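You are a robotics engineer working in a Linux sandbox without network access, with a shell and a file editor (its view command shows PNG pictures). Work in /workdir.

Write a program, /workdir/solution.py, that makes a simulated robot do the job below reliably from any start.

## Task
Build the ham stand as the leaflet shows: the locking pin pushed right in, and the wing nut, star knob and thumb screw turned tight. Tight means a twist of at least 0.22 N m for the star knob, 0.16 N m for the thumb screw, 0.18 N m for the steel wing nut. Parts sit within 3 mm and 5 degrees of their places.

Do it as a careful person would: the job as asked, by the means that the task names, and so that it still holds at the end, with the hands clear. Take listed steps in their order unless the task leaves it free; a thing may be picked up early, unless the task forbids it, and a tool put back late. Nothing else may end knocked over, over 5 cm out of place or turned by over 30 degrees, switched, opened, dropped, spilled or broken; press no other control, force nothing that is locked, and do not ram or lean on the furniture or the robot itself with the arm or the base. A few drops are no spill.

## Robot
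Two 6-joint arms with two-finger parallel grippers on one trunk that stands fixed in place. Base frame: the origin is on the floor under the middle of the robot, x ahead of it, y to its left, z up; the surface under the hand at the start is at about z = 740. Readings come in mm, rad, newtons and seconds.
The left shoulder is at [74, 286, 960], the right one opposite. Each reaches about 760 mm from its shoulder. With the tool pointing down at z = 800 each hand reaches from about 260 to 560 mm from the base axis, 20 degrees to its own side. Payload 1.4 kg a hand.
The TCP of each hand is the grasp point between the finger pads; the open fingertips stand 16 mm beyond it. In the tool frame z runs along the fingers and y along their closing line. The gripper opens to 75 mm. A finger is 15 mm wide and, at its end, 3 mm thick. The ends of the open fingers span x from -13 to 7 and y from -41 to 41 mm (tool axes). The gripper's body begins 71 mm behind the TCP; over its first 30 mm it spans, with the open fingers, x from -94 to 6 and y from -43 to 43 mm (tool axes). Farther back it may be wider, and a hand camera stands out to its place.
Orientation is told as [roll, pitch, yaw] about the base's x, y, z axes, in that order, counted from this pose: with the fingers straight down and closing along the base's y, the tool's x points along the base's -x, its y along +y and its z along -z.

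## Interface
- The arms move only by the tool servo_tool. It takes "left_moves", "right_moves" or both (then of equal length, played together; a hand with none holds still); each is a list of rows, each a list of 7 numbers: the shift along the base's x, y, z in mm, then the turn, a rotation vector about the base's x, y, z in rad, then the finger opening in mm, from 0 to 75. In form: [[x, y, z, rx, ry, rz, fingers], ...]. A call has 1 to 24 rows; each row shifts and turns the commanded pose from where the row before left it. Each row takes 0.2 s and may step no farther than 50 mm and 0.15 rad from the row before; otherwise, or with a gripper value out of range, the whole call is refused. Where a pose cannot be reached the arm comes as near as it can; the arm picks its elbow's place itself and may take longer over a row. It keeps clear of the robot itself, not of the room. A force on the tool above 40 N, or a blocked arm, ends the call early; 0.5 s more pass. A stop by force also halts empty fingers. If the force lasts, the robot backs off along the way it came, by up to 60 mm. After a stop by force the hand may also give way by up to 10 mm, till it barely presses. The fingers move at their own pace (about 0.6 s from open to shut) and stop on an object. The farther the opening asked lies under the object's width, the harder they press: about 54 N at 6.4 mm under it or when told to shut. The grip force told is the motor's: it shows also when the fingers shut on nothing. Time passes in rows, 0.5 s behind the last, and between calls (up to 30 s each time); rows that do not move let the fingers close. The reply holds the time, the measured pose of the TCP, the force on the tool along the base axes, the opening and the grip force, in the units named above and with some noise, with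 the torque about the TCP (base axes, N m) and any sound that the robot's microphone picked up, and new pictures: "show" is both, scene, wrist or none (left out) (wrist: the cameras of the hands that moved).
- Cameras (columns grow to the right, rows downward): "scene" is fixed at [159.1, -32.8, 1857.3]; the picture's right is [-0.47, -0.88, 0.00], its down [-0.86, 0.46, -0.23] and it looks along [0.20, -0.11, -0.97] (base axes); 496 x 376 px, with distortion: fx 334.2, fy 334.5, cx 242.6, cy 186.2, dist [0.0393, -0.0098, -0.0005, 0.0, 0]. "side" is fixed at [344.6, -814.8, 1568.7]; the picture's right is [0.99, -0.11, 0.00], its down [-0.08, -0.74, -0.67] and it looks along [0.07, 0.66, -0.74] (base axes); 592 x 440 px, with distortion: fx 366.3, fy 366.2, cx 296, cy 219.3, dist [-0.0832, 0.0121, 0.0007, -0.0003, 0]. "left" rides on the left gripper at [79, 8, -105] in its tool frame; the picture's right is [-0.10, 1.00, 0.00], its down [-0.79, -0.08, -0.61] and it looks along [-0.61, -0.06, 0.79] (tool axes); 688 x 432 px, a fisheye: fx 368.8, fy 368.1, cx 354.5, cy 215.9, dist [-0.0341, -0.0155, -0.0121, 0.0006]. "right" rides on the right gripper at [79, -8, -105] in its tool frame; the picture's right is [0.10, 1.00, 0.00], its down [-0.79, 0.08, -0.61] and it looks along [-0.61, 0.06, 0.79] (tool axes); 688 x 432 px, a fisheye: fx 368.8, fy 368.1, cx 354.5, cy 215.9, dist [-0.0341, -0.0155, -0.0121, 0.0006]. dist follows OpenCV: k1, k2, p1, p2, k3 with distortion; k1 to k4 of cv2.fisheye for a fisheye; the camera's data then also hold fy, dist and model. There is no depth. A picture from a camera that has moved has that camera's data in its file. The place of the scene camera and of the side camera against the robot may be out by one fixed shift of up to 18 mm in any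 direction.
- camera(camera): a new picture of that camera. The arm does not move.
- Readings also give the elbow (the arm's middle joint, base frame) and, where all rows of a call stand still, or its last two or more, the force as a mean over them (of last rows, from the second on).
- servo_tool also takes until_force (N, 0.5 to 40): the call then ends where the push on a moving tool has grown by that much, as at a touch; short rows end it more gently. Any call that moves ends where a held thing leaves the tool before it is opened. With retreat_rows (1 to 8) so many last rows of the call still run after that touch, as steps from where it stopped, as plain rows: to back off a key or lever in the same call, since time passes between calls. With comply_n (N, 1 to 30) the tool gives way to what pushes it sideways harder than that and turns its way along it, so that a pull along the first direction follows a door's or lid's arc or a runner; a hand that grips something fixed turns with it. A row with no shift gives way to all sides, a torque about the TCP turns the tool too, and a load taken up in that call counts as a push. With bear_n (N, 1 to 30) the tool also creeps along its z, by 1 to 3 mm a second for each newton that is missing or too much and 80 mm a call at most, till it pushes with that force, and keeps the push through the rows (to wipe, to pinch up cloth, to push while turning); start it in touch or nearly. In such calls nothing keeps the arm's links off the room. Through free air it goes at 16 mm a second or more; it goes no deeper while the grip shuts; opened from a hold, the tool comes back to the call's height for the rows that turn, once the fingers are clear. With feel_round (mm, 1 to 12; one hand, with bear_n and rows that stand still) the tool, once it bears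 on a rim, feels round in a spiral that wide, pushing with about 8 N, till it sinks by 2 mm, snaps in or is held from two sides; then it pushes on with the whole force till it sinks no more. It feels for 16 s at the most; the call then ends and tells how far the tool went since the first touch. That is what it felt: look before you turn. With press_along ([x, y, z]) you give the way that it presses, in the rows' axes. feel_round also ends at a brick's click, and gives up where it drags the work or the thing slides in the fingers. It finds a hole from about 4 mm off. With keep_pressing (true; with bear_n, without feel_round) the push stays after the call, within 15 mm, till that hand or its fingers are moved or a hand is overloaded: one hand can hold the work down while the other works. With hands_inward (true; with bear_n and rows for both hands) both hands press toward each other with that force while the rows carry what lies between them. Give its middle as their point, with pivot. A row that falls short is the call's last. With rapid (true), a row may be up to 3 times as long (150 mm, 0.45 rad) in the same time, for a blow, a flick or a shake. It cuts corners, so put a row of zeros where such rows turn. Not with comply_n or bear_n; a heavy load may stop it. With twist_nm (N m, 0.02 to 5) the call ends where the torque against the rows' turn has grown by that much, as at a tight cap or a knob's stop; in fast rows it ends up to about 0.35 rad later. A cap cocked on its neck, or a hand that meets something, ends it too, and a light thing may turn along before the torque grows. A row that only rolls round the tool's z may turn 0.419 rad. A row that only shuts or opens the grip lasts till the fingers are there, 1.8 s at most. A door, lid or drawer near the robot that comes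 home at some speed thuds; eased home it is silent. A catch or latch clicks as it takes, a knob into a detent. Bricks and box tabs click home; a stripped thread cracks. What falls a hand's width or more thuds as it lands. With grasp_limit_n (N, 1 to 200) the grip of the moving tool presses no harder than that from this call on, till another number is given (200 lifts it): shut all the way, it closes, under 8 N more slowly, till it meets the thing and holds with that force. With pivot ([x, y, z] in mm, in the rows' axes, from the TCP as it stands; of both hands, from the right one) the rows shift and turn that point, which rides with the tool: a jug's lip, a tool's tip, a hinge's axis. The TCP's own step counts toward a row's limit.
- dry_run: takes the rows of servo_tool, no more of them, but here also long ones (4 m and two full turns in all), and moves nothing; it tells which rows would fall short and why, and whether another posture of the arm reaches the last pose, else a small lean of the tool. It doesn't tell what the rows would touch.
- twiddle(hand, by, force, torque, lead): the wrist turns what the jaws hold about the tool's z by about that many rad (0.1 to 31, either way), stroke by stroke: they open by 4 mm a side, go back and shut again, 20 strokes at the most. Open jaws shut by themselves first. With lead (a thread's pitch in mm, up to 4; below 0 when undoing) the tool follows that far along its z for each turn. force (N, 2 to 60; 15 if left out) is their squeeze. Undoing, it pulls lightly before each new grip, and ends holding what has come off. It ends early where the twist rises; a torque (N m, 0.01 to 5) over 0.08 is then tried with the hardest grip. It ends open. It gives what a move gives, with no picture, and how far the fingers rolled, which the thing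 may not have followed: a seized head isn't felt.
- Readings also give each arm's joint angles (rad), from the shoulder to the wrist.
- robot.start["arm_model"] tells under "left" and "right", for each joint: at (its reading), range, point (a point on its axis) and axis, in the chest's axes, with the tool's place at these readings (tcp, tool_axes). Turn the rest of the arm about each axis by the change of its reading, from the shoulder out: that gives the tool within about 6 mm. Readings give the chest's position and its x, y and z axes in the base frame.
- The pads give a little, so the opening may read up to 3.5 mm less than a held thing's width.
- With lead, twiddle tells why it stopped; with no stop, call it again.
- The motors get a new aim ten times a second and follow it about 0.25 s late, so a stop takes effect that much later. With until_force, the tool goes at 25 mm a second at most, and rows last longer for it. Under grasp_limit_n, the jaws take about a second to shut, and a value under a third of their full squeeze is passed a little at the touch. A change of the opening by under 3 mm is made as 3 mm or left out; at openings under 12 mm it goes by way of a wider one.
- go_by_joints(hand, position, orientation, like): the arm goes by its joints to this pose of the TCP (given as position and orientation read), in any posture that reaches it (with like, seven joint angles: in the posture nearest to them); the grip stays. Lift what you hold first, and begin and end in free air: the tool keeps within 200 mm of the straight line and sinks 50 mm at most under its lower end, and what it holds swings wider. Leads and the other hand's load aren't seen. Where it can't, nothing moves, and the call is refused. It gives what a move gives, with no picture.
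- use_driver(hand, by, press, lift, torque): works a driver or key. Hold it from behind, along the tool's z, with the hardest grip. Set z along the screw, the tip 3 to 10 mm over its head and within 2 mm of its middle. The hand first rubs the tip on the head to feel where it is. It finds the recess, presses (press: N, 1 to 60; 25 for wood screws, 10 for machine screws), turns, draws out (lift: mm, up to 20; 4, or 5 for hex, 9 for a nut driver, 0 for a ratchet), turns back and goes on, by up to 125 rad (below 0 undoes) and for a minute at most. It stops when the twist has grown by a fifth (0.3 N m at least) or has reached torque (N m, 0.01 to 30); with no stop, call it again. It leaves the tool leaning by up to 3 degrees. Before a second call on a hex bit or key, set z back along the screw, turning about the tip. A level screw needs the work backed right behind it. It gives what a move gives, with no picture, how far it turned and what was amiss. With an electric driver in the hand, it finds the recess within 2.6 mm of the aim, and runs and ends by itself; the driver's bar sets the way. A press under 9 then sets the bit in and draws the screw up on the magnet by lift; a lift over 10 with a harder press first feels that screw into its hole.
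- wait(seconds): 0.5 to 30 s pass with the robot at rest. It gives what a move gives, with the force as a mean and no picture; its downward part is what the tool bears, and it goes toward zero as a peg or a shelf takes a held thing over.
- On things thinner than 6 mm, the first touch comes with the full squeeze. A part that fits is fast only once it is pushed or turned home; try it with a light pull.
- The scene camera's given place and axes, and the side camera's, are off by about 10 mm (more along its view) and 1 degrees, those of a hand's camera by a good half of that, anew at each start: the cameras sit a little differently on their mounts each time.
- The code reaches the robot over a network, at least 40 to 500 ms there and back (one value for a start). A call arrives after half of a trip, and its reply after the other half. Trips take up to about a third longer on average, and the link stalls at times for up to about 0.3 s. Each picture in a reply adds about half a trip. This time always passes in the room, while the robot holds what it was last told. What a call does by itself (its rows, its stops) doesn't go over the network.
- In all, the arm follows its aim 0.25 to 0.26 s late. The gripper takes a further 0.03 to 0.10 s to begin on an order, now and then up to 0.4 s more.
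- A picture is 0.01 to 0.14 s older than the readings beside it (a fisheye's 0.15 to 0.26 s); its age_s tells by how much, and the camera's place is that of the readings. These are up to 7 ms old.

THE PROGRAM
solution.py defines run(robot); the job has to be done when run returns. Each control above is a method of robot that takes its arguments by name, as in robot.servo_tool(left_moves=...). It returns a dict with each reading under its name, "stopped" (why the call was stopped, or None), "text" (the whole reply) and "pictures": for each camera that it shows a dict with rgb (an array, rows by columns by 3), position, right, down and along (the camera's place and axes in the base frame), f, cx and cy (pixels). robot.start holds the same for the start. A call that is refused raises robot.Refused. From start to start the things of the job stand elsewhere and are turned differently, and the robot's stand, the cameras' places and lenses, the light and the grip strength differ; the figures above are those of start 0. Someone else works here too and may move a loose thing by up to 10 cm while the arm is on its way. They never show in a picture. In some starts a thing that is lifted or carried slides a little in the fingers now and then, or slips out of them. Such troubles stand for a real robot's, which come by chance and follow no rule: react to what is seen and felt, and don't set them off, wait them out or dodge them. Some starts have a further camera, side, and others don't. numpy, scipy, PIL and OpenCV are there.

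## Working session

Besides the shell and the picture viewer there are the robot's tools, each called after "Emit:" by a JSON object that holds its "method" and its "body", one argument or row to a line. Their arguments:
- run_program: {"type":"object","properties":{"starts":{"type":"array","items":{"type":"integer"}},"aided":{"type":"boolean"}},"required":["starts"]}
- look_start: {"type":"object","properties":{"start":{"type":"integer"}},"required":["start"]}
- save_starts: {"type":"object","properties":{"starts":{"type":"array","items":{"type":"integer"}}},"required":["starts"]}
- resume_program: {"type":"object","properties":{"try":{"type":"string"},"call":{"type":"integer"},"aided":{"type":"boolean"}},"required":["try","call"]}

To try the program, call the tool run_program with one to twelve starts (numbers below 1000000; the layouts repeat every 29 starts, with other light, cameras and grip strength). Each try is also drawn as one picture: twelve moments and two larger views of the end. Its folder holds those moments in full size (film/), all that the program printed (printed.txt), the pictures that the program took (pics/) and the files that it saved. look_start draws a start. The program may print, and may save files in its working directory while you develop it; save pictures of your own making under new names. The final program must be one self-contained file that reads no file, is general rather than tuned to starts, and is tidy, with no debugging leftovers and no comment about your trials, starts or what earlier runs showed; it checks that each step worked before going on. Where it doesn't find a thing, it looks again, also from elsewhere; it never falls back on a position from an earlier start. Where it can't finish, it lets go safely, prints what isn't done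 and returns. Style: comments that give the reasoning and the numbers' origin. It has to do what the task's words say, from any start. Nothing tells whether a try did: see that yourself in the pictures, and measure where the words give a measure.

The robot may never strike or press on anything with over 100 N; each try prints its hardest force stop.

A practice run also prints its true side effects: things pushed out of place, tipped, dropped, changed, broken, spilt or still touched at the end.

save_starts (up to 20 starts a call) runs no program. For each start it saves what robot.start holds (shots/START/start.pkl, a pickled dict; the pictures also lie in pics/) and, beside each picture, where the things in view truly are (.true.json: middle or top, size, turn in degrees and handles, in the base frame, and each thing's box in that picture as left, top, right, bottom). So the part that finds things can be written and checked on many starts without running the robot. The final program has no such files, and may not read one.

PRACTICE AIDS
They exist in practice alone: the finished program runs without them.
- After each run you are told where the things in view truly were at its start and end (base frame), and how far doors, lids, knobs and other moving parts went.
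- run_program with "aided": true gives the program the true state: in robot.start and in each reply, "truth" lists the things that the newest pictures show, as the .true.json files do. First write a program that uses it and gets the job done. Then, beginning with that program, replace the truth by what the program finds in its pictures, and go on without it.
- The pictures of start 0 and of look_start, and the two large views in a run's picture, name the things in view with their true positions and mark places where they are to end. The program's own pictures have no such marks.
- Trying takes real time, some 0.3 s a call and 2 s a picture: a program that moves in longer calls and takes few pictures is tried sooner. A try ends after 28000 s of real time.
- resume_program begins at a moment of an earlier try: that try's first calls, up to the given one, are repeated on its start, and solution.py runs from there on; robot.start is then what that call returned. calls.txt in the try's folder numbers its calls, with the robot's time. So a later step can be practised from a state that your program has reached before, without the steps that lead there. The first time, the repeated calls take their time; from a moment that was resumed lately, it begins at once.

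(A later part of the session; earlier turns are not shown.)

```bash
cd /workdir && cat src/e_arm.py src/f_bench.py
```

```text
# ------------------------------------------------------------------ the arms
# Link lengths and joint ranges are those of robot.start["arm_model"]. The
# third of the seven joint readings never moves and is left out.

LOWER = np.array([-2.583, -1.535, 0.035, -1.535, 0.035, -2.059])
UPPER = np.array([3.019, 2.059, 3.054, 1.535, 3.106, 2.059])
TOOL_DOWN = np.diag([-1.0, 1.0, -1.0])
UPPER_ARM, FOREARM, FOREARM_BEND = 264.0, np.hypot(245, 60), np.arctan2(60, 245)
WRIST_DROP, WRIST_IN_TOOL = 74.0, np.array([-44, 0, -166.3])
OPEN = 75.0


def about_axis(axis, angle):
    return Rotation.from_rotvec(np.reshape(angle, (-1, 1)) * axis).as_matrix().reshape(*np.shape(angle), 3, 3)


def forward(side, joints):
    """Tool poses, and the shoulder, elbow, two wrist points and wrist motor, for any stack of joint angles."""
    q1, q2, q3, q4, q5, q6 = np.moveaxis(joints, -1, 0)
    yaw, fore, hand = -side * q1, q2 + q3 - np.pi / 2 - FOREARM_BEND, q2 + q3 + q4 - np.pi
    out = np.cumsum([20 + 0 * q1, UPPER_ARM * np.sin(q2), FOREARM * np.cos(fore),
                     -WRIST_DROP * np.sin(hand), 72 * np.cos(hand)], axis=0)
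    up = np.cumsum([960 + 0 * q1, UPPER_ARM * np.cos(q2), -FOREARM * np.sin(fore),
                    -WRIST_DROP * np.cos(hand), -72 * np.sin(hand)], axis=0)
    points = np.moveaxis(np.stack([60 + out * np.cos(yaw), 300 * side + out * np.sin(yaw), up], axis=-1), 0, -2)
    tools = np.zeros((*np.shape(q1), 4, 4))
    tools[..., :3, :3] = (about_axis(Z, yaw) @ about_axis(Y, hand) @ about_axis(X, side * (q5 - np.pi / 2))
                          @ about_axis(Z, side * q6) @ TOOL_DOWN)
    tools[..., :3, 3] = points[..., 3, :] - tools[..., :3, :3] @ WRIST_IN_TOOL
    tools[..., 3, 3] = 1
    return tools, points


def inverse(side, tools):
    """Joint angles for any stack of tool poses, and their room to the nearest limit (below 0: out of reach)."""
    wrist = tools[..., :3, 3] + tools[..., :3, :3] @ WRIST_IN_TOOL - (60, 300 * side, 960)
    yaw = np.arctan2(wrist[..., 1], wrist[..., 0])
    cos, sin = np.cos(yaw)[..., None], np.sin(yaw)[..., None]
    x, y, z = np.moveaxis(tools[..., :3, :3] @ TOOL_DOWN, -2, 0)
    x, y = cos * x + sin * y, cos * y - sin * x
    hand = np.arctan2(x[..., 2], z[..., 2])
    out = np.hypot(wrist[..., 0], wrist[..., 1]) - 20 + WRIST_DROP * np.sin(hand)
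    up = wrist[..., 2] + WRIST_DROP * np.cos(hand)
    fold = (out ** 2 + up ** 2 - UPPER_ARM ** 2 - FOREARM ** 2) / (2 * UPPER_ARM * FOREARM)
    elbow = np.arccos(fold.clip(-1, 1))
    q2 = np.arctan2(out, up) - np.arctan2(FOREARM * np.sin(elbow), UPPER_ARM + FOREARM * np.cos(elbow))
    q3 = elbow + FOREARM_BEND
    joints = np.stack([-side * yaw, q2, q3, wrap(hand + np.pi - q2 - q3),
                       np.pi / 2 - side * np.arcsin(y[..., 2].clip(-1, 1)),
                       side * np.arctan2(y[..., 0], y[..., 1])], axis=-1)
    # A nearly straight elbow, a wrist folded by 80 degrees and a wrist over the shoulder count as limits too.
    return joints, np.min([np.minimum(joints - LOWER, UPPER - joints).min(axis=-1), 2 * (0.95 - fold),
                           1.4 - abs(joints[..., 4] - np.pi / 2), wrist[..., 0] / 200 - 0.1], axis=0)


def jacobian(side, joints):
    """The tool's twist in its own axes for a turn of each joint."""
    tools = forward(side, joints + np.vstack([np.zeros(6), 1e-5 * np.eye(6)]))[0]
    change = inv(tools[0]) @ tools[1:] / 1e-5
    return np.vstack([change[:, :3, 3].T, change[:, 2, 1], change[:, 0, 2], change[:, 1, 0]])


def gravity(side, joints):
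    """Torque of the arm's weight on each joint in N m, from rough link masses."""
    tools, points = forward(side, joints + np.vstack([np.zeros(6), 1e-5 * np.eye(6)]))
    energy = points[..., 2] @ [0, 1.25, 0.7, 0.6, 0] + 0.7 * apply(tools, [(-40, 0, -90)])[:, 0, 2]
    return -9.81e-3 * (energy[1:] - energy[0]) / 1e-5


def tool_pose(place, yaw=0.0, pitch=0.0):
    """The fingers point down, then lean forward by pitch; then all turns about the vertical."""
    return pose(place, rot(yaw * Z) @ rot(-pitch * Y) @ TOOL_DOWN)


class Friction:
    """How far each motor trails its command: an offset from load and drift, and friction either way.

    A small Kalman filter per joint learns the offset and the friction's scale.
    """

    # From slow test moves, in rad: the lag at no load and per N m, and its scatter from move to move.
    IDLE = np.array([6.5, 4, 4, 11, 11, 11]) / 1000
    PER_LOAD = np.array([0, 2.3, 2.8, 6, 12, 0]) / 1000
    SCATTER = np.array([2, 1.8, 2.8, 3.3, 2.2, 2]) / 1000

    def __init__(self, side):
        self.side = side
        self.state, self.doubt = np.tile([0.0, 1.0], (6, 1)), np.tile(np.diag([0.005, 0.2]) ** 2, (6, 1, 1))

    def slopes(self, motors, way):
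        return np.column_stack([np.ones(6), way * (self.IDLE + self.PER_LOAD * abs(gravity(self.side, motors)))])

    def lag(self, motors, way=np.zeros(6)):
        """How far the command must lead motors that go this way (-1, 1; 0 leaves them at ease)."""
        return (self.slopes(motors, way) * self.state).sum(axis=1)

    def blur(self, amount):
        self.doubt += (self.SCATTER[:, None, None] * np.diag([1, 0]) + np.diag([0, 0.02])) ** 2 * amount

    def learn(self, motors, way, lag):
        slopes = self.slopes(motors, way)
        spread = np.einsum("jab,jb->ja", self.doubt, slopes)
        gain = spread * (abs(way) / ((slopes * spread).sum(axis=1) + self.SCATTER ** 2))[:, None]
        self.state += gain * (lag - self.lag(motors, way)).clip(-0.03, 0.03)[:, None]
        self.doubt -= gain[:, :, None] * spread[:, None]


class Arm:
    """One arm, steered by the true angles of its links.

    A link stands off its motor by a zero error, by the gear's play and by
    sag; these are learnt from pictures. A motor stands off its command by
    friction; that is learnt from the readings.
    """

    # Half the play in rad, from slow test moves.
    PLAY = np.array([3.1, 1.5, 0.5, 2.2, 5.2, 8.5]) / 1000
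    # N m per rad, from pressing on the table.
    STIFFNESS = np.array([80, 80, 80, 10, 10, 10])
    # What the model leaves unexplained; it changes as a joint moves.
    WOBBLE = np.array([1.5, 1.5, 2, 3, 4, 4]) / 1000

    def __init__(self, robot, belief, name):
        self.robot, self.belief, self.name = robot, belief, name
        self.side = side = 1 if name == "left" else -1
        self.errors = np.concatenate([np.zeros(6), self.PLAY, np.zeros(12)])
        self.slot = belief.join(self, np.concatenate([
            [0.03] * 6, 0.4 * self.PLAY + 0.0005, [1e-6, 0.001, 0.002, 0.01, 0.01, 1e-6], self.WOBBLE]))
        # The camera's place as told; its true mount is off by some mm, most along its view.
        along = unit(np.array([-0.6094, -0.0599 * side, 0.7906]))
        down = unit(np.cross(along, [-0.0978 * side, 0.9952, 0]))
        self.told_mount = pose((79, 7.85 * side, -104.85), np.column_stack([np.cross(down, along), down, along]))
        self.camera = Frame(belief, self, self.told_mount, [3.5, 3.5, 7, 0.008, 0.008, 0.008])
        self.slack = np.zeros(6)        # where each link is within its play, -1 to 1
        self.friction = Friction(side)
        self.adrift = np.zeros(6, bool)  # joints whose command is unknown since a stop
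        self.held, self.grip, self.order = None, None, OPEN
        self.motors = self.command = self.read_motors(robot.start)
        self.read(robot.start)

    # -- where it is

    def read_motors(self, reply):
        axes = Rotation.from_euler("xyz", reply[self.name + "_orientation"]).as_matrix() @ TOOL_DOWN
        by_pose = inverse(self.side, pose(reply[self.name + "_position"], axes))[0]
        # Both kinds of reading carry some 0.5 mrad of noise.
        return (by_pose + np.delete(reply[self.name + "_joint angles"], 2)) / 2

    def read(self, reply):
        self.opening, self.squeeze = reply[self.name + "_opening"], reply[self.name + "_gripper_force"]
        self.force = np.array(reply[self.name + "_ft_force"])
        self.track(self.read_motors(reply))

    def track(self, motors):
        """Takes up a move of the motors: the play first, then the links follow."""
        step, self.motors = motors - self.motors, motors
        self.slack = (self.slack - step / self.errors[6:12].clip(0.0005)).clip(-1, 1)
        self.shake(np.exp(-abs(step) / 0.4 - np.minimum(abs(step) / 0.03, 0.2)))

    def shake(self, keep=np.zeros(6), spread=1):
        wobble = slice(self.slot.stop - 6, self.slot.stop)
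        self.belief.fade(wobble, keep, np.diag((spread * self.WOBBLE) ** 2 * (1 - keep ** 2)))
        self.errors[-6:] *= keep

    def features(self, motors, slack):
        return np.hstack([np.eye(6), np.diag(slack), np.diag(gravity(self.side, motors)), np.eye(6)])

    @property
    def joints(self):
        return self.motors + self.features(self.motors, self.slack) @ self.errors

    @property
    def pose(self):
        return forward(self.side, self.joints)[0]

    def slopes(self):
        out = np.zeros((6, len(self.belief.covariance)))
        out[:, self.slot] = jacobian(self.side, self.joints) @ self.features(self.motors, self.slack)
        return out

    def correct(self, step):
        self.errors += step

    def solve(self, tools):
        """Link angles for tool poses, and the room that they leave the motors."""
        joints, room = inverse(self.side, tools)
        motors = joints - self.errors[:6]
        return joints, np.minimum(room, np.minimum(motors - LOWER, UPPER - motors).min(axis=-1))

    # -- moving it

    def send(self, commands, opening=None, **options):
        """Plays motor commands, a row each unless the step is too long. Returns why it stopped, if it did."""
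        self.order = self.order if opening is None else opening
        steps = [self.command]
        for command in commands:
            command = command.clip(LOWER + 0.003, UPPER - 0.003)
            distance, angle = apart(*forward(self.side, np.array([steps[-1], command]))[0])
            count = int(max(distance / 42, angle / 0.125, abs(command - steps[-1]).max() / 0.125)) + 1
            steps += list(np.linspace(steps[-1], command, count + 1)[1:])
        for first in range(0, len(steps) - 1, 24):
            part = np.array(steps[first:first + 25])
            tools = forward(self.side, part)[0]
            rows = [[*(b[:3, 3] - a[:3, 3]), *rotvec(b[:3, :3] @ a[:3, :3].T), self.order]
                    for a, b in zip(tools, tools[1:])]
            reply = self.robot.servo_tool(**{self.name + "_moves": np.array(rows).tolist()}, **options)
            stopped = reply["stopped"] or next((name for name in reply if "out of reach" in name), None)
            if not stopped:
                for command in part[1:-1]:  # the way the motors took decides where the play lies
                    low, high = (command - self.friction.lag(command, way) for way in (1, -1))
                    if ((self.motors < low - 0.02) | (self.motors > high + 0.02)).any():
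                        self.track(self.motors.clip(low - 0.02, high + 0.02))
            self.read(reply)
            self.command, self.reply = part[-1], reply
            if stopped:
                # The command is now a pose from the moment of the stop; the arm comes to rest near it.
                self.read(self.robot.wait(seconds=0.5))
                self.command, self.adrift = self.motors, np.ones(6, bool)
                return stopped
        return None

    def commands(self, path):
        """Motor commands that take the links through these angles, and the way each motor goes last."""
        out, way, here = [], np.zeros(6), self.joints
        motors, slack = self.motors, self.slack
        for joints in path:
            moving = abs(joints - here) > 0.0003
            turn = np.where(moving, np.sign(joints - here), way)
            slack = np.where(moving, -turn, slack)
            if (turn != way).any() and not out:  # take up the friction first, so that all joints start together
                out.append(motors + self.friction.lag(motors, turn))
            way, here = turn, np.where(moving, joints, here)
            motors = np.where(moving, joints - self.features(motors, slack) @ self.errors, motors)
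            motors = np.where(moving, joints - self.features(motors, slack) @ self.errors, motors)
            out.append(motors + self.friction.lag(motors, way))
        return out, way, motors

    def strain(self, force, point=(0, 0, 16)):
        """How far the command must lead the motors for a point of the tool to press with a force."""
        slopes = (adjoint(pose(-np.asarray(point, float))) @ jacobian(self.side, self.joints))[:3]
        return force @ self.pose[:3, :3] @ slopes / 1000 / self.STIFFNESS

    def follow(self, path, opening=None, free=True, lead=0.0, **options):
        """Moves along link angles. In free air the lag that remains is friction, and is learnt."""
        start = self.motors
        commands, way, _ = self.commands(path)
        commands = [command + lead for command in commands]
        stopped = self.send(commands + commands[-1:], opening, **options)
        self.friction.blur(0.15 + 8 * norm(self.motors - start))
        if free and not stopped:
            found = self.adrift & (way * (self.motors - start) > 0.004)
            self.command = np.where(found, self.motors + self.friction.lag(self.motors, way), self.command)
            self.friction.learn(self.motors, way * ~self.adrift, self.command - self.motors)
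            self.adrift = self.adrift & ~found
        return stopped

    def relax(self, opening=None, rows=1, **options):
        """Sets the command where the motors are, so that they neither press nor creep."""
        ease = np.where(self.adrift, self.command, self.motors + self.friction.lag(self.motors))
        return self.send([ease] * rows, opening, **options)

    def clasp(self, opening, **options):
        """Works the fingers with the arm at rest."""
        self.send([self.command] * 2, opening, **options)

    def through(self, tools):
        """Link angles through some tool poses, which must all be in reach."""
        joints, room = self.solve(np.array(tools))
        if room.min() < min(-0.01, self.solve(self.pose)[1] - 0.01):
            raise Trouble(f"the {self.name} arm does not reach")
        return joints

    def line(self, goal, step=8.0):
        """Link angles along the straight line to a tool pose."""
        start = self.pose
        distance, angle = apart(start, goal)
        count = int(max(distance / step, angle * 150 / step)) + 1
        return self.through([between(start, goal, k / count) for k in range(1, count + 1)])

    def settle(self, goal, within=0.7, point=(0, 0, 0), loose=None):
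        """Brings a point of the tool within so many mm of its place at a pose near by; along loose it may miss thrice that.

        Each joint that moves stops a little at random, so only as few of them move as it takes.
        """
        weights = np.diag([1, 1, 1, 50, 50, 50.0])
        if loose is not None:
            loose = goal[:3, :3].T @ loose
            weights[:3, :3] -= 2 / 3 * np.outer(loose, loose)
        weights = weights @ adjoint(pose(-np.asarray(point, float)))
        subsets = np.array(list(itertools.product((0, 1), repeat=6))[1:])
        for _ in range(8):
            miss = weights @ to_twist(inv(self.pose) @ goal)
            if norm(miss) < within:
                break
            slopes = weights @ jacobian(self.side, self.joints)
            steps = np.linalg.pinv(slopes * subsets[:, None]) @ miss
            scatter = (slopes ** 2).sum(axis=0) * Friction.SCATTER ** 2
            step = steps[(((steps @ slopes.T - miss) ** 2).sum(axis=1) + subsets @ scatter).argmin()]
            if self.follow(np.linspace(self.joints, self.joints + step, int(norm(miss) / 8) + 2)[1:]):
                break

    def wiggle(self, start, shift, radius):
        """Goes slowly along a line in small circles, so that what meets a rim lightly slips into its hole."""
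        across = unit(np.cross(shift, X if abs(unit(shift)[2]) > 0.5 else Z))
        shares = np.linspace(0, 1, 23)[1:]
        radii = radius * np.minimum(1, np.minimum(4 * shares, 8 * (1 - shares)))
        circles = about_axis(unit(shift), 22 * shares + np.random.uniform(0, 2 * np.pi)) @ across * radii[:, None]
        self.follow(self.through([shifted(start, share * shift + aside) for share, aside in zip(shares, circles)]), free=False)

    def look(self):
        self.relax(rows=2, show="wrist")  # the picture is up to 0.26 s older than the readings
        return View(self.reply["pictures"][self.name])


# ------------------------------------------------------------------ the bench

# Balls along an arm: shares of the five points that forward() gives, and radii.
LINK_SHARES = np.array([[1 - s, s, 0, 0, 0] for s in (0, 0.25, 0.5, 0.75)]
                       + [[0, 1 - s, s, 0, 0] for s in np.linspace(0, 1, 6)] + [[0, 0, 0, 1, 0], [0, 0, 0, 0, 1]])
LINK_RADII = np.array([45, 38, 38, 38, 45, 45, 45, 42, 40, 40, 42, 44])


class Bench:
    """Both arms and the things on the table: seeing them, and moving among them."""

    def __init__(self, robot):
        self.belief, self.things = Belief(), {}
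        self.table = Frame(self.belief, None, np.eye(4), np.zeros(6))
        # Until the table is surveyed the hands stay above its tallest part and near the robot.
        self.floor, self.area = TABLE + 190, np.array([[150, -700], [900, 520]])
        self.left, self.right = self.arms = [Arm(robot, self.belief, name) for name in ("left", "right")]
        self.rng = np.random.default_rng(0)
        for arm in self.arms:
            self.find_mount(arm, View(robot.start["pictures"][arm.name]))

    def other(self, arm):
        return self.right if arm is self.left else self.left

    def add(self, kind):
        if kind not in self.things:
            self.things[kind] = Thing(self.table, kind)
        return self.things[kind]

    # -- seeing

    def find_mount(self, arm, view):
        """The fingers in the picture tell how the camera sits on the hand."""
        seen = inv(arm.camera.local)
        slopes = -adjoint(arm.camera.local) @ arm.camera.slopes_in(arm)
        prior = self.belief.predict(slopes) + np.diag([0.3, 0.1, 0.3, 0.002, 0.002, 0.002]) ** 2
        fit = Fit(view, fingers(round(arm.opening, 1)), seen, prior, [(PALM, seen, 2)])
        if fit.support > 0.5:
            self.belief.learn(slopes, prior, fit.twist, fit.covariance)
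        return fit

    def screens(self, arm, thing=None):
        """What may hide a thing from a hand's camera."""
        back = inv(arm.camera.pose)
        out = [(model, back @ hand.pose, margin) for hand, margin in ((arm, 0.8), (self.other(arm), 4))
               for model in (fingers(round(2 * hand.opening) / 2), PALM)]
        return out + [(other.model, back @ other.pose, -0.3) for other in self.things.values() if other is not thing]

    def fit(self, arm, view, thing, screens=None, turn=np.eye(4)):
        seen = inv(arm.camera.pose) @ thing.pose @ turn
        slopes = adjoint(inv(turn)) @ thing.slopes_in(arm.camera)
        # No fit is better than the model and the lens: some 0.1 mm and 0.2 % of the distance.
        middle = apply(seen, thing.model.middle)
        sight = seen[:3, :3].T @ middle
        floor = np.diag([0.1] * 3 + [0.1 / thing.model.radius] * 3) ** 2
        floor[:3, :3] += 0.002 ** 2 * np.outer(sight, sight)
        carry = adjoint(pose(thing.model.middle))
        prior = self.belief.predict(slopes) + carry @ floor @ carry.T
        fit = Fit(view, thing.model, seen, prior, screens or self.screens(arm, thing))
        fit.slopes, fit.prior = slopes, prior
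        return fit

    def observe(self, arm, view, thing, least=None, screens=None):
        """Corrects the belief by a thing's edges in a new picture; tells whether they were there."""
        fit = self.fit(arm, view, thing, screens)
        # A steel part shows a third of its edges or more, a wooden one half; a wrong pose finds about half as many.
        least = least or (0.4 if thing.kind.colour == "wood" else 0.26)
        found = fit.count > 8 and fit.support > least and fit.surprise < 40
        if found:
            self.belief.learn(fit.slopes, fit.prior, fit.twist, fit.covariance)
        return found

    def scan(self, arm, view, wanted):
        """Observes the stand as far as it is built, which steadies the view, and then the wanted things."""
        stand = [thing for thing in self.things.values() if thing.kind is BOARD or isinstance(thing.parent, Thing)]
        found = {}
        for thing in sorted({*stand, *wanted}, key=lambda thing: (thing not in stand, -thing.model.radius)):
            found[thing] = self.observe(arm, view, thing)
            if thing in wanted and not any(found.values()):  # the arm may be farther off than thought
                arm.shake(spread=2)
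                found[thing] = self.observe(arm, view, thing)
        return all(found[thing] for thing in wanted)

    # -- keeping clear

    def clearance(self, arm, joints, opening, ignore=(), load=None, others=None):
        """The least gap in mm between the arm and anything else, for a stack of joint angles.

        load is (kind, pose in the tool) of a thing in the hand; others are the other arm's angles, if not its present ones.
        """
        tools, points = forward(arm.side, joints)
        balls = hand_balls(round(opening))
        if load:
            balls = np.vstack([balls, np.pad(apply(load[1], load[0].skin), ((0, 0), (0, 1)))])
        links = LINK_SHARES @ points
        centres = np.concatenate([apply(tools, balls[:, :3]), links[:, 4:]], axis=1)
        radii = np.r_[balls[:, 3], LINK_RADII[4:] + 8]
        x, y, z = np.moveaxis(centres, -1, 0)
        # The controller keeps the hand off the robot's stand, going by the motors' angles. Dry runs
        # show what it avoids: the slab under the shoulders, the arms' feet and the pole.
        palm = apply(forward(arm.side, joints - arm.errors[:6])[0] - tools, [(0, 0, -90)])
        u, v, w = np.moveaxis(centres + palm, -1, 0)
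        gaps = np.min([z - self.floor, self.area[1, 1] - 15 - y,  # the table, and the wall on its left
                       np.maximum(u - 169, w - 862), np.maximum(np.hypot(u - 60, abs(v) - 300) - 68, w - 1000),
                       np.maximum(u - 40, abs(v) - 90)], axis=0)
        obstacles = [(thing.model, thing.pose) for thing in self.things.values() if thing not in ignore and thing is not arm.held]
        other = self.other(arm)
        if other not in ignore:
            tool, points = forward(other.side, other.joints if others is None else others)
            obstacles.append((hand_body(round(other.opening) if others is None else 60), tool))
            spans = cdist(centres.reshape(-1, 3), LINK_SHARES @ points) - LINK_RADII - 10
            gaps = np.minimum(gaps, spans.min(axis=1).reshape(gaps.shape))
        low, high = centres.min(axis=(0, 1)) - 70, centres.max(axis=(0, 1)) + 70
        for model, where in obstacles:
            middle = apply(where, model.middle)
            if (middle > low - model.radius).all() and (middle < high + model.radius).all():
                near = (x - middle[0]) ** 2 + (y - middle[1]) ** 2 + (z - middle[2]) ** 2 < (model.radius + 30 + radii) ** 2
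                if near.any():
                    gaps[near] = np.minimum(gaps[near], model.gap(apply(inv(where), centres[near])))
        # The hand must also miss its own arm, up to the middle of the forearm.
        some = np.flatnonzero(radii[:len(balls)] > 18).tolist() + list(range(0, len(balls), 12))
        own = np.linalg.norm(centres[:, some, None] - links[:, None, :8], axis=-1) - radii[some, None] - LINK_RADII[:8]
        return np.minimum((gaps - radii).min(axis=1), own.min(axis=(1, 2)) + 10)

    def route(self, arm, goal, opening):
        """Corners of a path in joint space that keeps 20 mm off, as far as its ends allow."""
        start = arm.joints
        load = (arm.held.kind, arm.held.local) if arm.held else None
        ends = self.clearance(arm, np.array([start, goal]), opening, load=load)
        lever = np.array([450, 450, 400, 250, 180, 100])

        def length(a, b):
            return np.linalg.norm((a - b) * lever, axis=-1)

        def free(a, b):
            joints = np.linspace(a, b, int(length(a, b) / 15) + 2)[1:]
            wanted = np.minimum(margin, np.minimum(ends[0] + margin / 130 * length(joints, start),
                                                   ends[1] + margin / 130 * length(joints, goal)) - 1.5)
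            return all((self.clearance(arm, joints[k::3], opening, load=load) >= wanted[k::3]).all()
                       for k in range(min(3, len(joints))))

        trees, margin = [[[start]], [[goal]]], 20  # each node is the path from its root
        path = [start, goal] if free(start, goal) else None
        for attempt in range(400):
            if path:
                break
            margin = np.interp(attempt, (60, 250), (20, 6))
            if attempt % 2:  # ways out of a narrow end lead mostly upward
                tree = trees[attempt // 2 % 2]
                tool = forward(arm.side, tree[self.rng.integers(len(tree))][-1])[0]
                aim = arm.solve(shifted(tool, self.rng.normal(50 * Z, 30)) @ pose(turn=self.rng.normal(0, 0.12, 3)))[0]
            else:            # and so do ways round: shoulder back, elbow open
                aim = start + self.rng.uniform(-0.1, 1.1) * (goal - start)
                aim += min(0.3 + attempt / 40, 2) * self.rng.normal([0, -0.25, -0.05, 0, 0, 0], 0.25)
                aim[1:4] -= 0 if attempt % 4 else (0.05, 0.15, -0.1)
            again, room = arm.solve(forward(arm.side, aim)[0])
            if room < 0.04 or abs(again - aim).max() > 1e-6:
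                continue
            joined = []
            for tree in trees:
                for branch in sorted(tree, key=lambda nodes: length(nodes[-1], aim))[:2]:
                    if free(branch[-1], aim):
                        tree.append(branch + [aim])
                        joined.append(tree[-1])
                        break
            if len(joined) == 2:
                path = joined[0] + joined[1][-2::-1]
        if not path:
            raise Trouble(f"the {arm.name} arm finds no free way")
        for k in range(len(path) - 2, 0, -1):
            if free(path[k - 1], path[k + 1]):
                del path[k]
        return path

    def travel(self, arm, goal, opening=None):
        """Goes to link angles by a free way."""
        for _ in range(3):
            corners = self.route(arm, goal, max(arm.opening, opening or 0))
            path = []
            for a, b in zip(corners, corners[1:]):
                # Short first and last steps keep the arm from swinging wide.
                count = int(abs(b - a).max() / 0.08) + 3
                shares = np.linspace(0, 1, count + 1)[1:]
                path += list(a + (b - a) * (0.15 * shares + 0.85 * shares ** 2 * (3 - 2 * shares))[:, None])
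            if not arm.follow(path, opening) and abs(arm.joints - goal).max() < 0.06:
                return
            arm.relax()
        raise Trouble(f"the {arm.name} arm is stopped on its way")
```

```bash
cd /workdir && cat src/g_search.py
```

```text
# ------------------------------------------------------------------ finding things

def ramp(values, low, high):
    return ((values - low) / (high - low)).clip(0, 1)


class Shot:
    """A picture with the state of the arm that took it, kept for searching."""

    def __init__(self, arm, view):
        self.arm, self.view, self.state = arm, view, (arm.motors, arm.slack)
        hand = inv(arm.camera.local)
        self.screens = [(fingers(round(2 * arm.opening) / 2), hand, 1.5), (PALM, hand, 1.5)]
        self.clear = ~(self.cover(*self.screens[0][:2]) | self.cover(*self.screens[1][:2]))
        self.camera = arm.camera.pose

    @contextlib.contextmanager
    def revisit(self):
        """Thinks of the arm as it stood for this picture."""
        arm = self.arm
        now, (arm.motors, arm.slack) = (arm.motors, arm.slack), self.state
        arm.shake()
        yield
        arm.motors, arm.slack = now
        arm.shake()

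    def cover(self, model, seen):
        """The pixels that a model covers, with a rim of 3 px."""
        mask = np.zeros(self.view.rgb.shape[:2], np.uint8)
        for solid in model.solids:
            ends = solid.points[[edge[:2] for edge in solid.edges]]
            points = apply(seen, np.linspace(ends[:, 0], ends[:, 1], 9).reshape(-1, 3))
            points = points[points[:, 2] > 5]
            if len(points):
                cv2.fillConvexPoly(mask, cv2.convexHull(self.view.project(points).astype(np.int32)), 1)
        return cv2.dilate(mask, np.ones((7, 7), np.uint8)) > 0

    def at(self, image, points):
        """Values of an image at a grid of points of the room, and whether each is in view."""
        pixels = self.view.project(apply(inv(self.camera), points))
        return sample(image, pixels), self.view.inside(pixels) & (sample(self.clear.astype(np.uint8), pixels) > 0)

    def colours(self, green):
        """How wooden, steely and dark each pixel is against the table's green.

        Red over green exceeds the table's by 0.15 on steel and 0.45 on wood;
        green over blue by 0.4 on wood; the knob is a third as bright.
        """
        light, red, yellow = np.moveaxis(self.view.channels - green, 2, 0)
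        wood = ramp(red, 0.15, 0.3) * ramp(yellow, 0.05, 0.2)
        dark = ramp(-light, 0.6, 0.95) * (1 - wood)
        return {"wood": wood, "dark": dark, "steel": ramp(red, 0.04, 0.11) * (1 - wood) * (1 - dark)}


def level_grid(low, high, cell, height):
    x, y = np.meshgrid(np.arange(low[0], high[0], cell), np.arange(low[1], high[1], cell), indexing="ij")
    return np.dstack([x, y, np.full(x.shape, height)])


class Finder:
    """Searches the table for things by colour and shape, and confirms them by their edges."""

    # Inward swing, reach, pitch and inward turn of the hand for a round of pictures. Together
    # they show each spot of the table at least twice; 1000 mm up the hand passes over everything.
    ROUND = [(60, 300, 0, -70), (45, 250, 10, -35), (25, 380, 10, 10), (-15, 350, 10, 105),
             (0, 300, 10, -20), (-15, 350, 0, -70)]

    def __init__(self, bench):
        self.bench, self.green = bench, {}

    def station(self, arm, swing, reach, pitch, turn, height=1000):
        yaw = -arm.side * swing * DEG
        place = (60 + reach * np.cos(yaw), 300 * arm.side + reach * np.sin(yaw), height)
        return arm.solve(tool_pose(place, yaw, pitch * DEG) @ yawed(arm.side * turn * DEG))[0]

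    def park(self, arm):
        goal = self.station(arm, -22, 220, 10, 0, 1020)
        if abs(arm.joints - goal).max() > 0.1:
            self.bench.travel(arm, goal)

    def round(self):
        shots = []
        for arm in self.bench.arms:
            self.park(self.bench.other(arm))
            for station in self.ROUND:
                with contextlib.suppress(Trouble):
                    self.bench.travel(arm, self.station(arm, *station), 0)  # shut fingers hide the least
                    shots.append(Shot(arm, arm.look()))
        return shots

    def calibrate(self):
        """Finds the board and learns the arms' errors from it; gives the pictures."""
        bench, shots = self.bench, self.round()
        self.find_table(shots)
        self.find_board(shots)
        for arm in bench.arms[::-1]:
            self.park(bench.other(arm))
            for _ in range(5):
                with contextlib.suppress(Trouble):
                    bench.travel(arm, self.telling_view(arm))
                    view = arm.look()
                    bench.observe(arm, view, bench.things[BOARD])
                    shots.append(Shot(arm, view))
        for shot in shots:
            with shot.revisit():
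                shot.camera = shot.arm.camera.pose
        self.find_table(shots)
        return shots

    def survey(self, shots):
        self.find_leaflet(shots)
        for kind in (HOLDER, ARM, POST, PIN, RING, REST, KNOB, SCREW, NUT):
            self.find(kind, shots)
        self.bench.floor = TABLE - 1  # a fingertip may graze it

    def find_table(self, shots):
        """The table's colour in each camera, and where that colour ends."""
        grid = level_grid((100, -900), (1100, 900), 8, TABLE)
        votes = np.zeros(grid.shape[:2])
        for arm in self.bench.arms:
            seen = [(shot, *shot.at(shot.view.channels, grid)) for shot in shots if shot.arm is arm]
            # Nothing else there has so little red in it as the table.
            middle = (abs(grid[..., :2] - (450, 0)) < (250, 450)).all(axis=-1)
            colours = np.vstack([values[ok & middle] for _, values, ok in seen])
            self.green[arm] = np.median(colours[colours[:, 1] < np.percentile(colours[:, 1], 60)], axis=0)
            for shot, values, ok in seen:
                votes += ok * np.where(abs(values - self.green[arm])[..., 1:].max(axis=-1) < 0.07, 1, -1)
        rows, columns = np.nonzero(cv2.erode((votes > 0).astype(np.uint8), np.ones((5, 5), np.uint8)))
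        self.bench.area = np.percentile(grid[rows, columns, :2], [0.2, 99.8], axis=0) + [[-16], [16]]

    def find_leaflet(self, shots):
        """It stands on a patch of table that no picture shows, facing the robot; green shows before and beside it."""
        grid, board = level_grid((100, -900), (1100, 900), 8, TABLE), self.bench.things[BOARD]
        free = np.zeros(grid.shape[:2])
        for shot in shots:
            values, ok = shot.at(shot.view.channels, grid)
            free = np.maximum(free, ok & (abs(values - self.green[shot.arm])[..., 1:].max(axis=-1) < 0.07))
        free[BOARD.model.distance(apply(inv(board.pose), grid + 10 * Z)) < 8] = 0.5
        found = []
        for yaw in np.arange(-135, -45, 2) * DEG:
            x, y, _ = np.moveaxis(apply(yawed(-yaw), level_grid((-320, -320), (321, 321), 8, 0)), -1, 0)
            inside = (abs(x) < 206) & (y > 4) & (y < 190)
            before, beside = (abs(x) < 210) & (abs(y + 12) < 10), (abs(abs(x) - 225) < 12) & (abs(y - 40) < 50)
            scores = cv2.filter2D(free, -1, sum(sign * part / part.sum() for sign, part in ((-2, inside), (1, before), (1, beside))))
            found.append((scores.max(), yawed(yaw, grid.reshape(-1, 3)[scores.argmax()])))
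        score, where = max(found, key=lambda entry: entry[0])
        if score > 1:  # of 2
            self.bench.add(LEAFLET).lay(where, 8, 0.03)

    def find_board(self, shots):
        bench = self.bench
        guess = self.candidates(BOARD, shots)[0][1]
        shots = sorted(shots, key=lambda shot: -self.share(shot, BOARD, guess))
        # Before they are calibrated, the cameras are up to 20 mm and some degrees off.
        ends = [self.weigh(BOARD, guess @ turn, shots, [10, 10, 8, 0.03, 0.03, 0.04]) for turn in BOARD.alike]
        board = bench.add(BOARD)
        bench.table.blur([15, 15, 0, 0, 0, 0.04], guess)
        board.lay(max(ends, key=lambda end: end[0])[1], 0.1, 0.0005)
        count = 0
        for shot in shots:
            if self.share(shot, BOARD, board.pose) > 0.3:
                with shot.revisit():
                    count += bench.observe(shot.arm, shot.view, board, 0.5, shot.screens)
        if count < 3:
            raise Trouble("the board is not found")

    def telling_view(self, arm):
        """Link angles that show the board and at which the arm's pose is least sure."""
        bench, board = self.bench, self.bench.things[BOARD]
        joints = bench.rng.uniform([-0.4, -0.8, 0.7, -0.6, 0.6, -1.8], [1.1, 1.0, 2.4, 1.4, 2.5, 1.8], (3000, 6))
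        tools = forward(arm.side, joints)[0]
        seen = apply(inv(tools @ arm.camera.local), board.middle[None])[:, 0]
        # The middle of the picture's free half lies 16 degrees above its centre.
        good = (unit(seen) @ (0, -0.28, 0.96) > 0.95) & (seen[:, 2] < 480) & (tools[:, 0, 3] < 520)
        joints = joints[good & (arm.solve(tools)[1] > 0.08)][:60]
        joints = joints[bench.clearance(arm, joints, arm.opening) > 20]
        if not len(joints):
            raise Trouble("no view of the board")
        doubts = []
        for angles in joints:
            slopes = arm.features(angles, np.sign(arm.joints - angles))[:, :-6]
            doubt = slopes @ bench.belief.covariance[arm.slot, arm.slot][:-6, :-6] @ slopes.T
            lever = np.diag([1, 1, 1, 150, 150, 150]) @ jacobian(arm.side, angles)
            doubts.append(np.trace(lever @ doubt @ lever.T))
        return joints[np.argmax(doubts)]

    def viewpoints(self, arm, points, used=(), rise=55 * DEG, ignore=(), room=25):
        """(cost, link angles) of the best place for a camera to see some points from, if there is one.

        It is near, about rise above level, and far in angle from the camera places already used.
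        """
        bench, rng, count, middle = self.bench, self.bench.rng, 3000, np.mean(points, axis=0)
        high, around = rng.normal(rise, 0.3, count).clip(0.1, 1.5), rng.uniform(0, 2 * np.pi, count)
        ways = np.column_stack([np.cos(high) * np.cos(around), np.cos(high) * np.sin(around), np.sin(high)])
        least = 130 + 1.2 * np.linalg.norm(points - middle, axis=1).max()
        distance = least + rng.exponential(60, count)
        right = unit(np.cross(ways, rng.normal(size=(count, 3))))
        cameras = np.tile(np.eye(4), (count, 1, 1))
        # The part of the picture that the fingers leave free lies 17 degrees above its centre.
        cameras[:, :3, :3] = np.stack([right, np.cross(right, ways), -ways], axis=-1) @ rot(-17 * DEG * X)
        cameras[:, :3, 3] = middle + ways * distance[:, None]
        joints, reach = arm.solve(cameras @ inv(arm.camera.local))
        costs = (distance - least) / 60 + 2 * abs(high - rise) + 0.05 / reach.clip(0.01) + 0.3 * abs(joints - arm.joints).max(axis=1)
        for place in used:
            costs += 4 * (ways @ unit(place - middle)).clip(0) ** 4
        order = [k for k in np.argsort(costs) if reach[k] > 0.08][:80]
        other = bench.other(arm)
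        screens = [(thing.model, thing.pose) for thing in bench.things.values() if thing not in ignore]
        screens.append((hand_body(round(other.opening)), other.pose))
        links, best = LINK_SHARES @ forward(other.side, other.joints)[1], (np.inf, None)
        for k, gap in zip(order, bench.clearance(arm, joints[order], 0) if order else ()):
            if gap > room and costs[k] < best[0]:
                eye = cameras[k, :3, 3]
                hidden = np.any([model.hides(apply(inv(where), eye), apply(inv(where), points)) for model, where in screens], axis=0)
                behind = (cdist(np.linspace(eye, middle, 12), links) < LINK_RADII).any()
                best = min(best, (costs[k] + 8 * max(hidden.mean(), behind), joints[k]), key=lambda entry: entry[0])
        return best

    def close_looks(self, points, count, ignore=(), rise=50 * DEG):
        """Pictures of some points from near by, each from another side."""
        bench, shots = self.bench, []
        for _ in range(count + 2):
            used = [shot.camera[:3, 3] for shot in shots]
            options = [(*self.viewpoints(arm, points, used, rise, ignore), arm) for arm in bench.arms if not arm.held]
            _, joints, arm = min(options, key=lambda option: option[0])
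            with contextlib.suppress(Trouble):
                if joints is not None:
                    self.park(bench.other(arm))
                    bench.travel(arm, joints, 0)
                    view = arm.look()
                    bench.scan(arm, view, ())
                    shots.append(Shot(arm, view))
            if len(shots) == count:
                break
        return shots

    def locate(self, kind):
        thing = self.bench.things[kind]
        shots = self.close_looks(apply(thing.pose, kind.skin), 2, (thing,))
        reach = kind.model.radius + 20
        if not self.find(kind, shots, thing.middle[:2] + [[-reach], [reach]]):
            raise Trouble(f"the {kind.name} is not found")
        if kind is POST:  # its cross hole shows only from low down
            foot = kind.skin[kind.skin[:, 2] < 40]
            shots += self.close_looks(apply(thing.pose, foot), 1, (thing,), 20 * DEG)
        evidence = np.zeros(len(kind.alike))
        for shot in shots:
            with shot.revisit():
                self.bench.observe(shot.arm, shot.view, thing)
                evidence += [self.bench.fit(shot.arm, shot.view, thing, turn=turn).evidence for turn in kind.alike]
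        print('alike', evidence.round(1))
        if evidence.argmax():
            thing.lay(thing.pose @ kind.alike[evidence.argmax()], 2, 2 / kind.model.radius)

    def share(self, shot, kind, where):
        return shot.at(shot.view.channels, apply(where, kind.skin)[None])[1].mean()

    def candidates(self, kind, shots, area=None):
        """Poses at which the thing's colour fills its cross-sections and ends at their rims, best first."""
        images = []
        for shot in shots:  # what is explained by a known thing says nothing
            colours = shot.colours(self.green[shot.arm])
            known = np.zeros(shot.clear.shape, np.float32)
            for other in self.bench.things.values():
                if other.kind is not kind:
                    covered = shot.cover(other.model, inv(shot.camera) @ other.pose)
                    known = np.maximum(known, covered * (1 if other.kind is LEAFLET else colours[other.kind.colour]))
            images.append(np.dstack([colours[kind.colour], 1 - known]).astype(np.float32))
        low, high = self.bench.area if area is None else np.clip(area, *self.bench.area)
        cell = float(np.clip(kind.model.radius / 18, 2.5, 8))
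        pad = int((kind.model.radius + 30) / cell)
        yaws = np.linspace(0, 2 * np.pi, int(np.clip(kind.model.radius / 2, 24, 72)), endpoint=False)
        rng, found = np.random.default_rng(0), []
        for rest in kind.rests + kind.perches:
            rest = shifted(rest, -apply(rest, kind.model.middle) * (1, 1, 0))
            levels = []
            for height in np.percentile(apply(rest, kind.skin)[:, 2], [15, 50, 85]) - 1:
                grid, total, weight = level_grid(low, high, cell, height), 0.02, 0.3
                for shot, image in zip(shots, images):
                    values, ok = shot.at(image, grid)
                    trust = ok * values[..., 1] * 300 ** 2 / ((grid - shot.camera[:3, 3]) ** 2).sum(axis=-1)
                    total, weight = total + trust * values[..., 0], weight + trust
                local = level_grid((-pad * cell,) * 2, (pad * cell,) * 2, cell, height)
                inside = kind.model.gap(apply(inv(rest), local)) < 1.5
                away = cv2.distanceTransform((~inside).astype(np.uint8), cv2.DIST_L2, 3) * cell
                rim = (away > cell) & (away < 8 + 2 * cell)
                levels.append((np.pad((total / weight) ** 1.5, 2 * pad, constant_values=0.2).astype(np.float32),
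                               [rng.permutation(local[part])[:70] for part in (inside, rim)]))
            # Only spots with much of the colour about them are worth all the turns.
            size = 2 * int(0.4 * kind.model.radius / cell) + 3
            dense = cv2.blur(sum(level for level, _ in levels), (size, size))[2 * pad:-2 * pad, 2 * pad:-2 * pad]
            dense -= 0.7 * cv2.blur(dense, (3 * size, 3 * size))
            i, j = np.unravel_index(np.argsort(-dense, axis=None)[:2500], dense.shape)
            scores = np.zeros((len(yaws), len(i)))
            for score, yaw in zip(scores, yaws):
                for level, parts in levels:
                    for sign, points in zip((1, -1), parts):
                        steps = np.round(apply(yawed(yaw), points)[:, :2] / cell).astype(int) + 2 * pad
                        cells = (i * level.shape[1] + j)[:, None] + steps @ (level.shape[1], 1)
                        score += sign * level.ravel()[cells].mean(axis=1) / len(levels)
            for _ in range(3):
                k, n = np.unravel_index(scores.argmax(), scores.shape)
                found.append((scores[k, n], yawed(yaws[k], grid[i[n], j[n]] * (1, 1, 0)) @ rest))
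                near = np.hypot(i - i[n], j - j[n]) * cell < 0.3 * kind.model.radius + 8
                for turn in kind.same:
                    twin = found[-1][1] @ turn @ inv(rest)
                    if twin[2, 2] > 0.9:
                        scores[np.outer(abs(wrap(yaws - heading(twin[:3, 0]))) < 0.7, near)] = -1
        return sorted((entry for entry in found if self.vacant(kind, entry[1])), key=lambda entry: -entry[0])

    def vacant(self, kind, where):
        """Whether a pose leaves the known things their room."""
        skin = apply(where, kind.skin)
        return all((other.model.gap(apply(inv(other.pose), skin)) < -3).mean() < 0.1
                   for other in self.bench.things.values() if other.kind is not kind)

    def weigh(self, kind, where, shots, sigma=None):
        """Fits a guess in the three best pictures; gives the evidence and the mean of the fitted poses."""
        middle = apply(where, kind.model.middle)
        shots = sorted(shots, key=lambda shot: -self.share(shot, kind, where) / norm(shot.camera[:3, 3] - middle))[:3]
        size = max(kind.model.radius / 70, 1)
        root = adjoint(inv(where) @ pose(middle)) * (sigma or [3 * size, 3 * size, 1.5, 0.012, 0.012, 0.12 / size])
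        fits = []
        for shot in shots:
            back = inv(shot.camera)
            screens = shot.screens + [(other.model, back @ other.pose, -0.3)
                                      for other in self.bench.things.values() if other.kind is not kind]
            fits.append(Fit(shot.view, kind.model, back @ where, root @ root.T, screens))
        weights = np.array([max(fit.evidence, 0) + 1e-3 for fit in fits])
        moved = where @ from_twist(weights @ [fit.twist for fit in fits] / weights.sum())
        turn = rotvec(moved[:3, :3] @ where[:3, :3].T)[2]
        where = shifted(turned(where, middle, turn * Z), (apply(moved, kind.model.middle) - middle) * (1, 1, 0))
        return sum(fit.evidence for fit in fits) / max(sum(fit.count for fit in fits), 10), where

    def find(self, kind, shots, area=None):
        """Looks for a thing in some pictures and, if it is there, believes so."""
        guesses = self.candidates(kind, shots, area)
        best, answer, self.log = 0.1, None, []
        for score, guess in guesses[:5]:
            if score > max(0.7 * guesses[0][0], 0.1):
                for turn in kind.alike:
                    evidence, where = self.weigh(kind, guess @ turn, shots)
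                    self.log.append((kind, score, evidence, where))
                    if evidence + score > best:
                        best, answer = evidence + score, where
        if answer is not None:
            self.bench.add(kind).lay(answer, 3, min(4 / kind.model.radius, 0.15))
        return answer is not None
```

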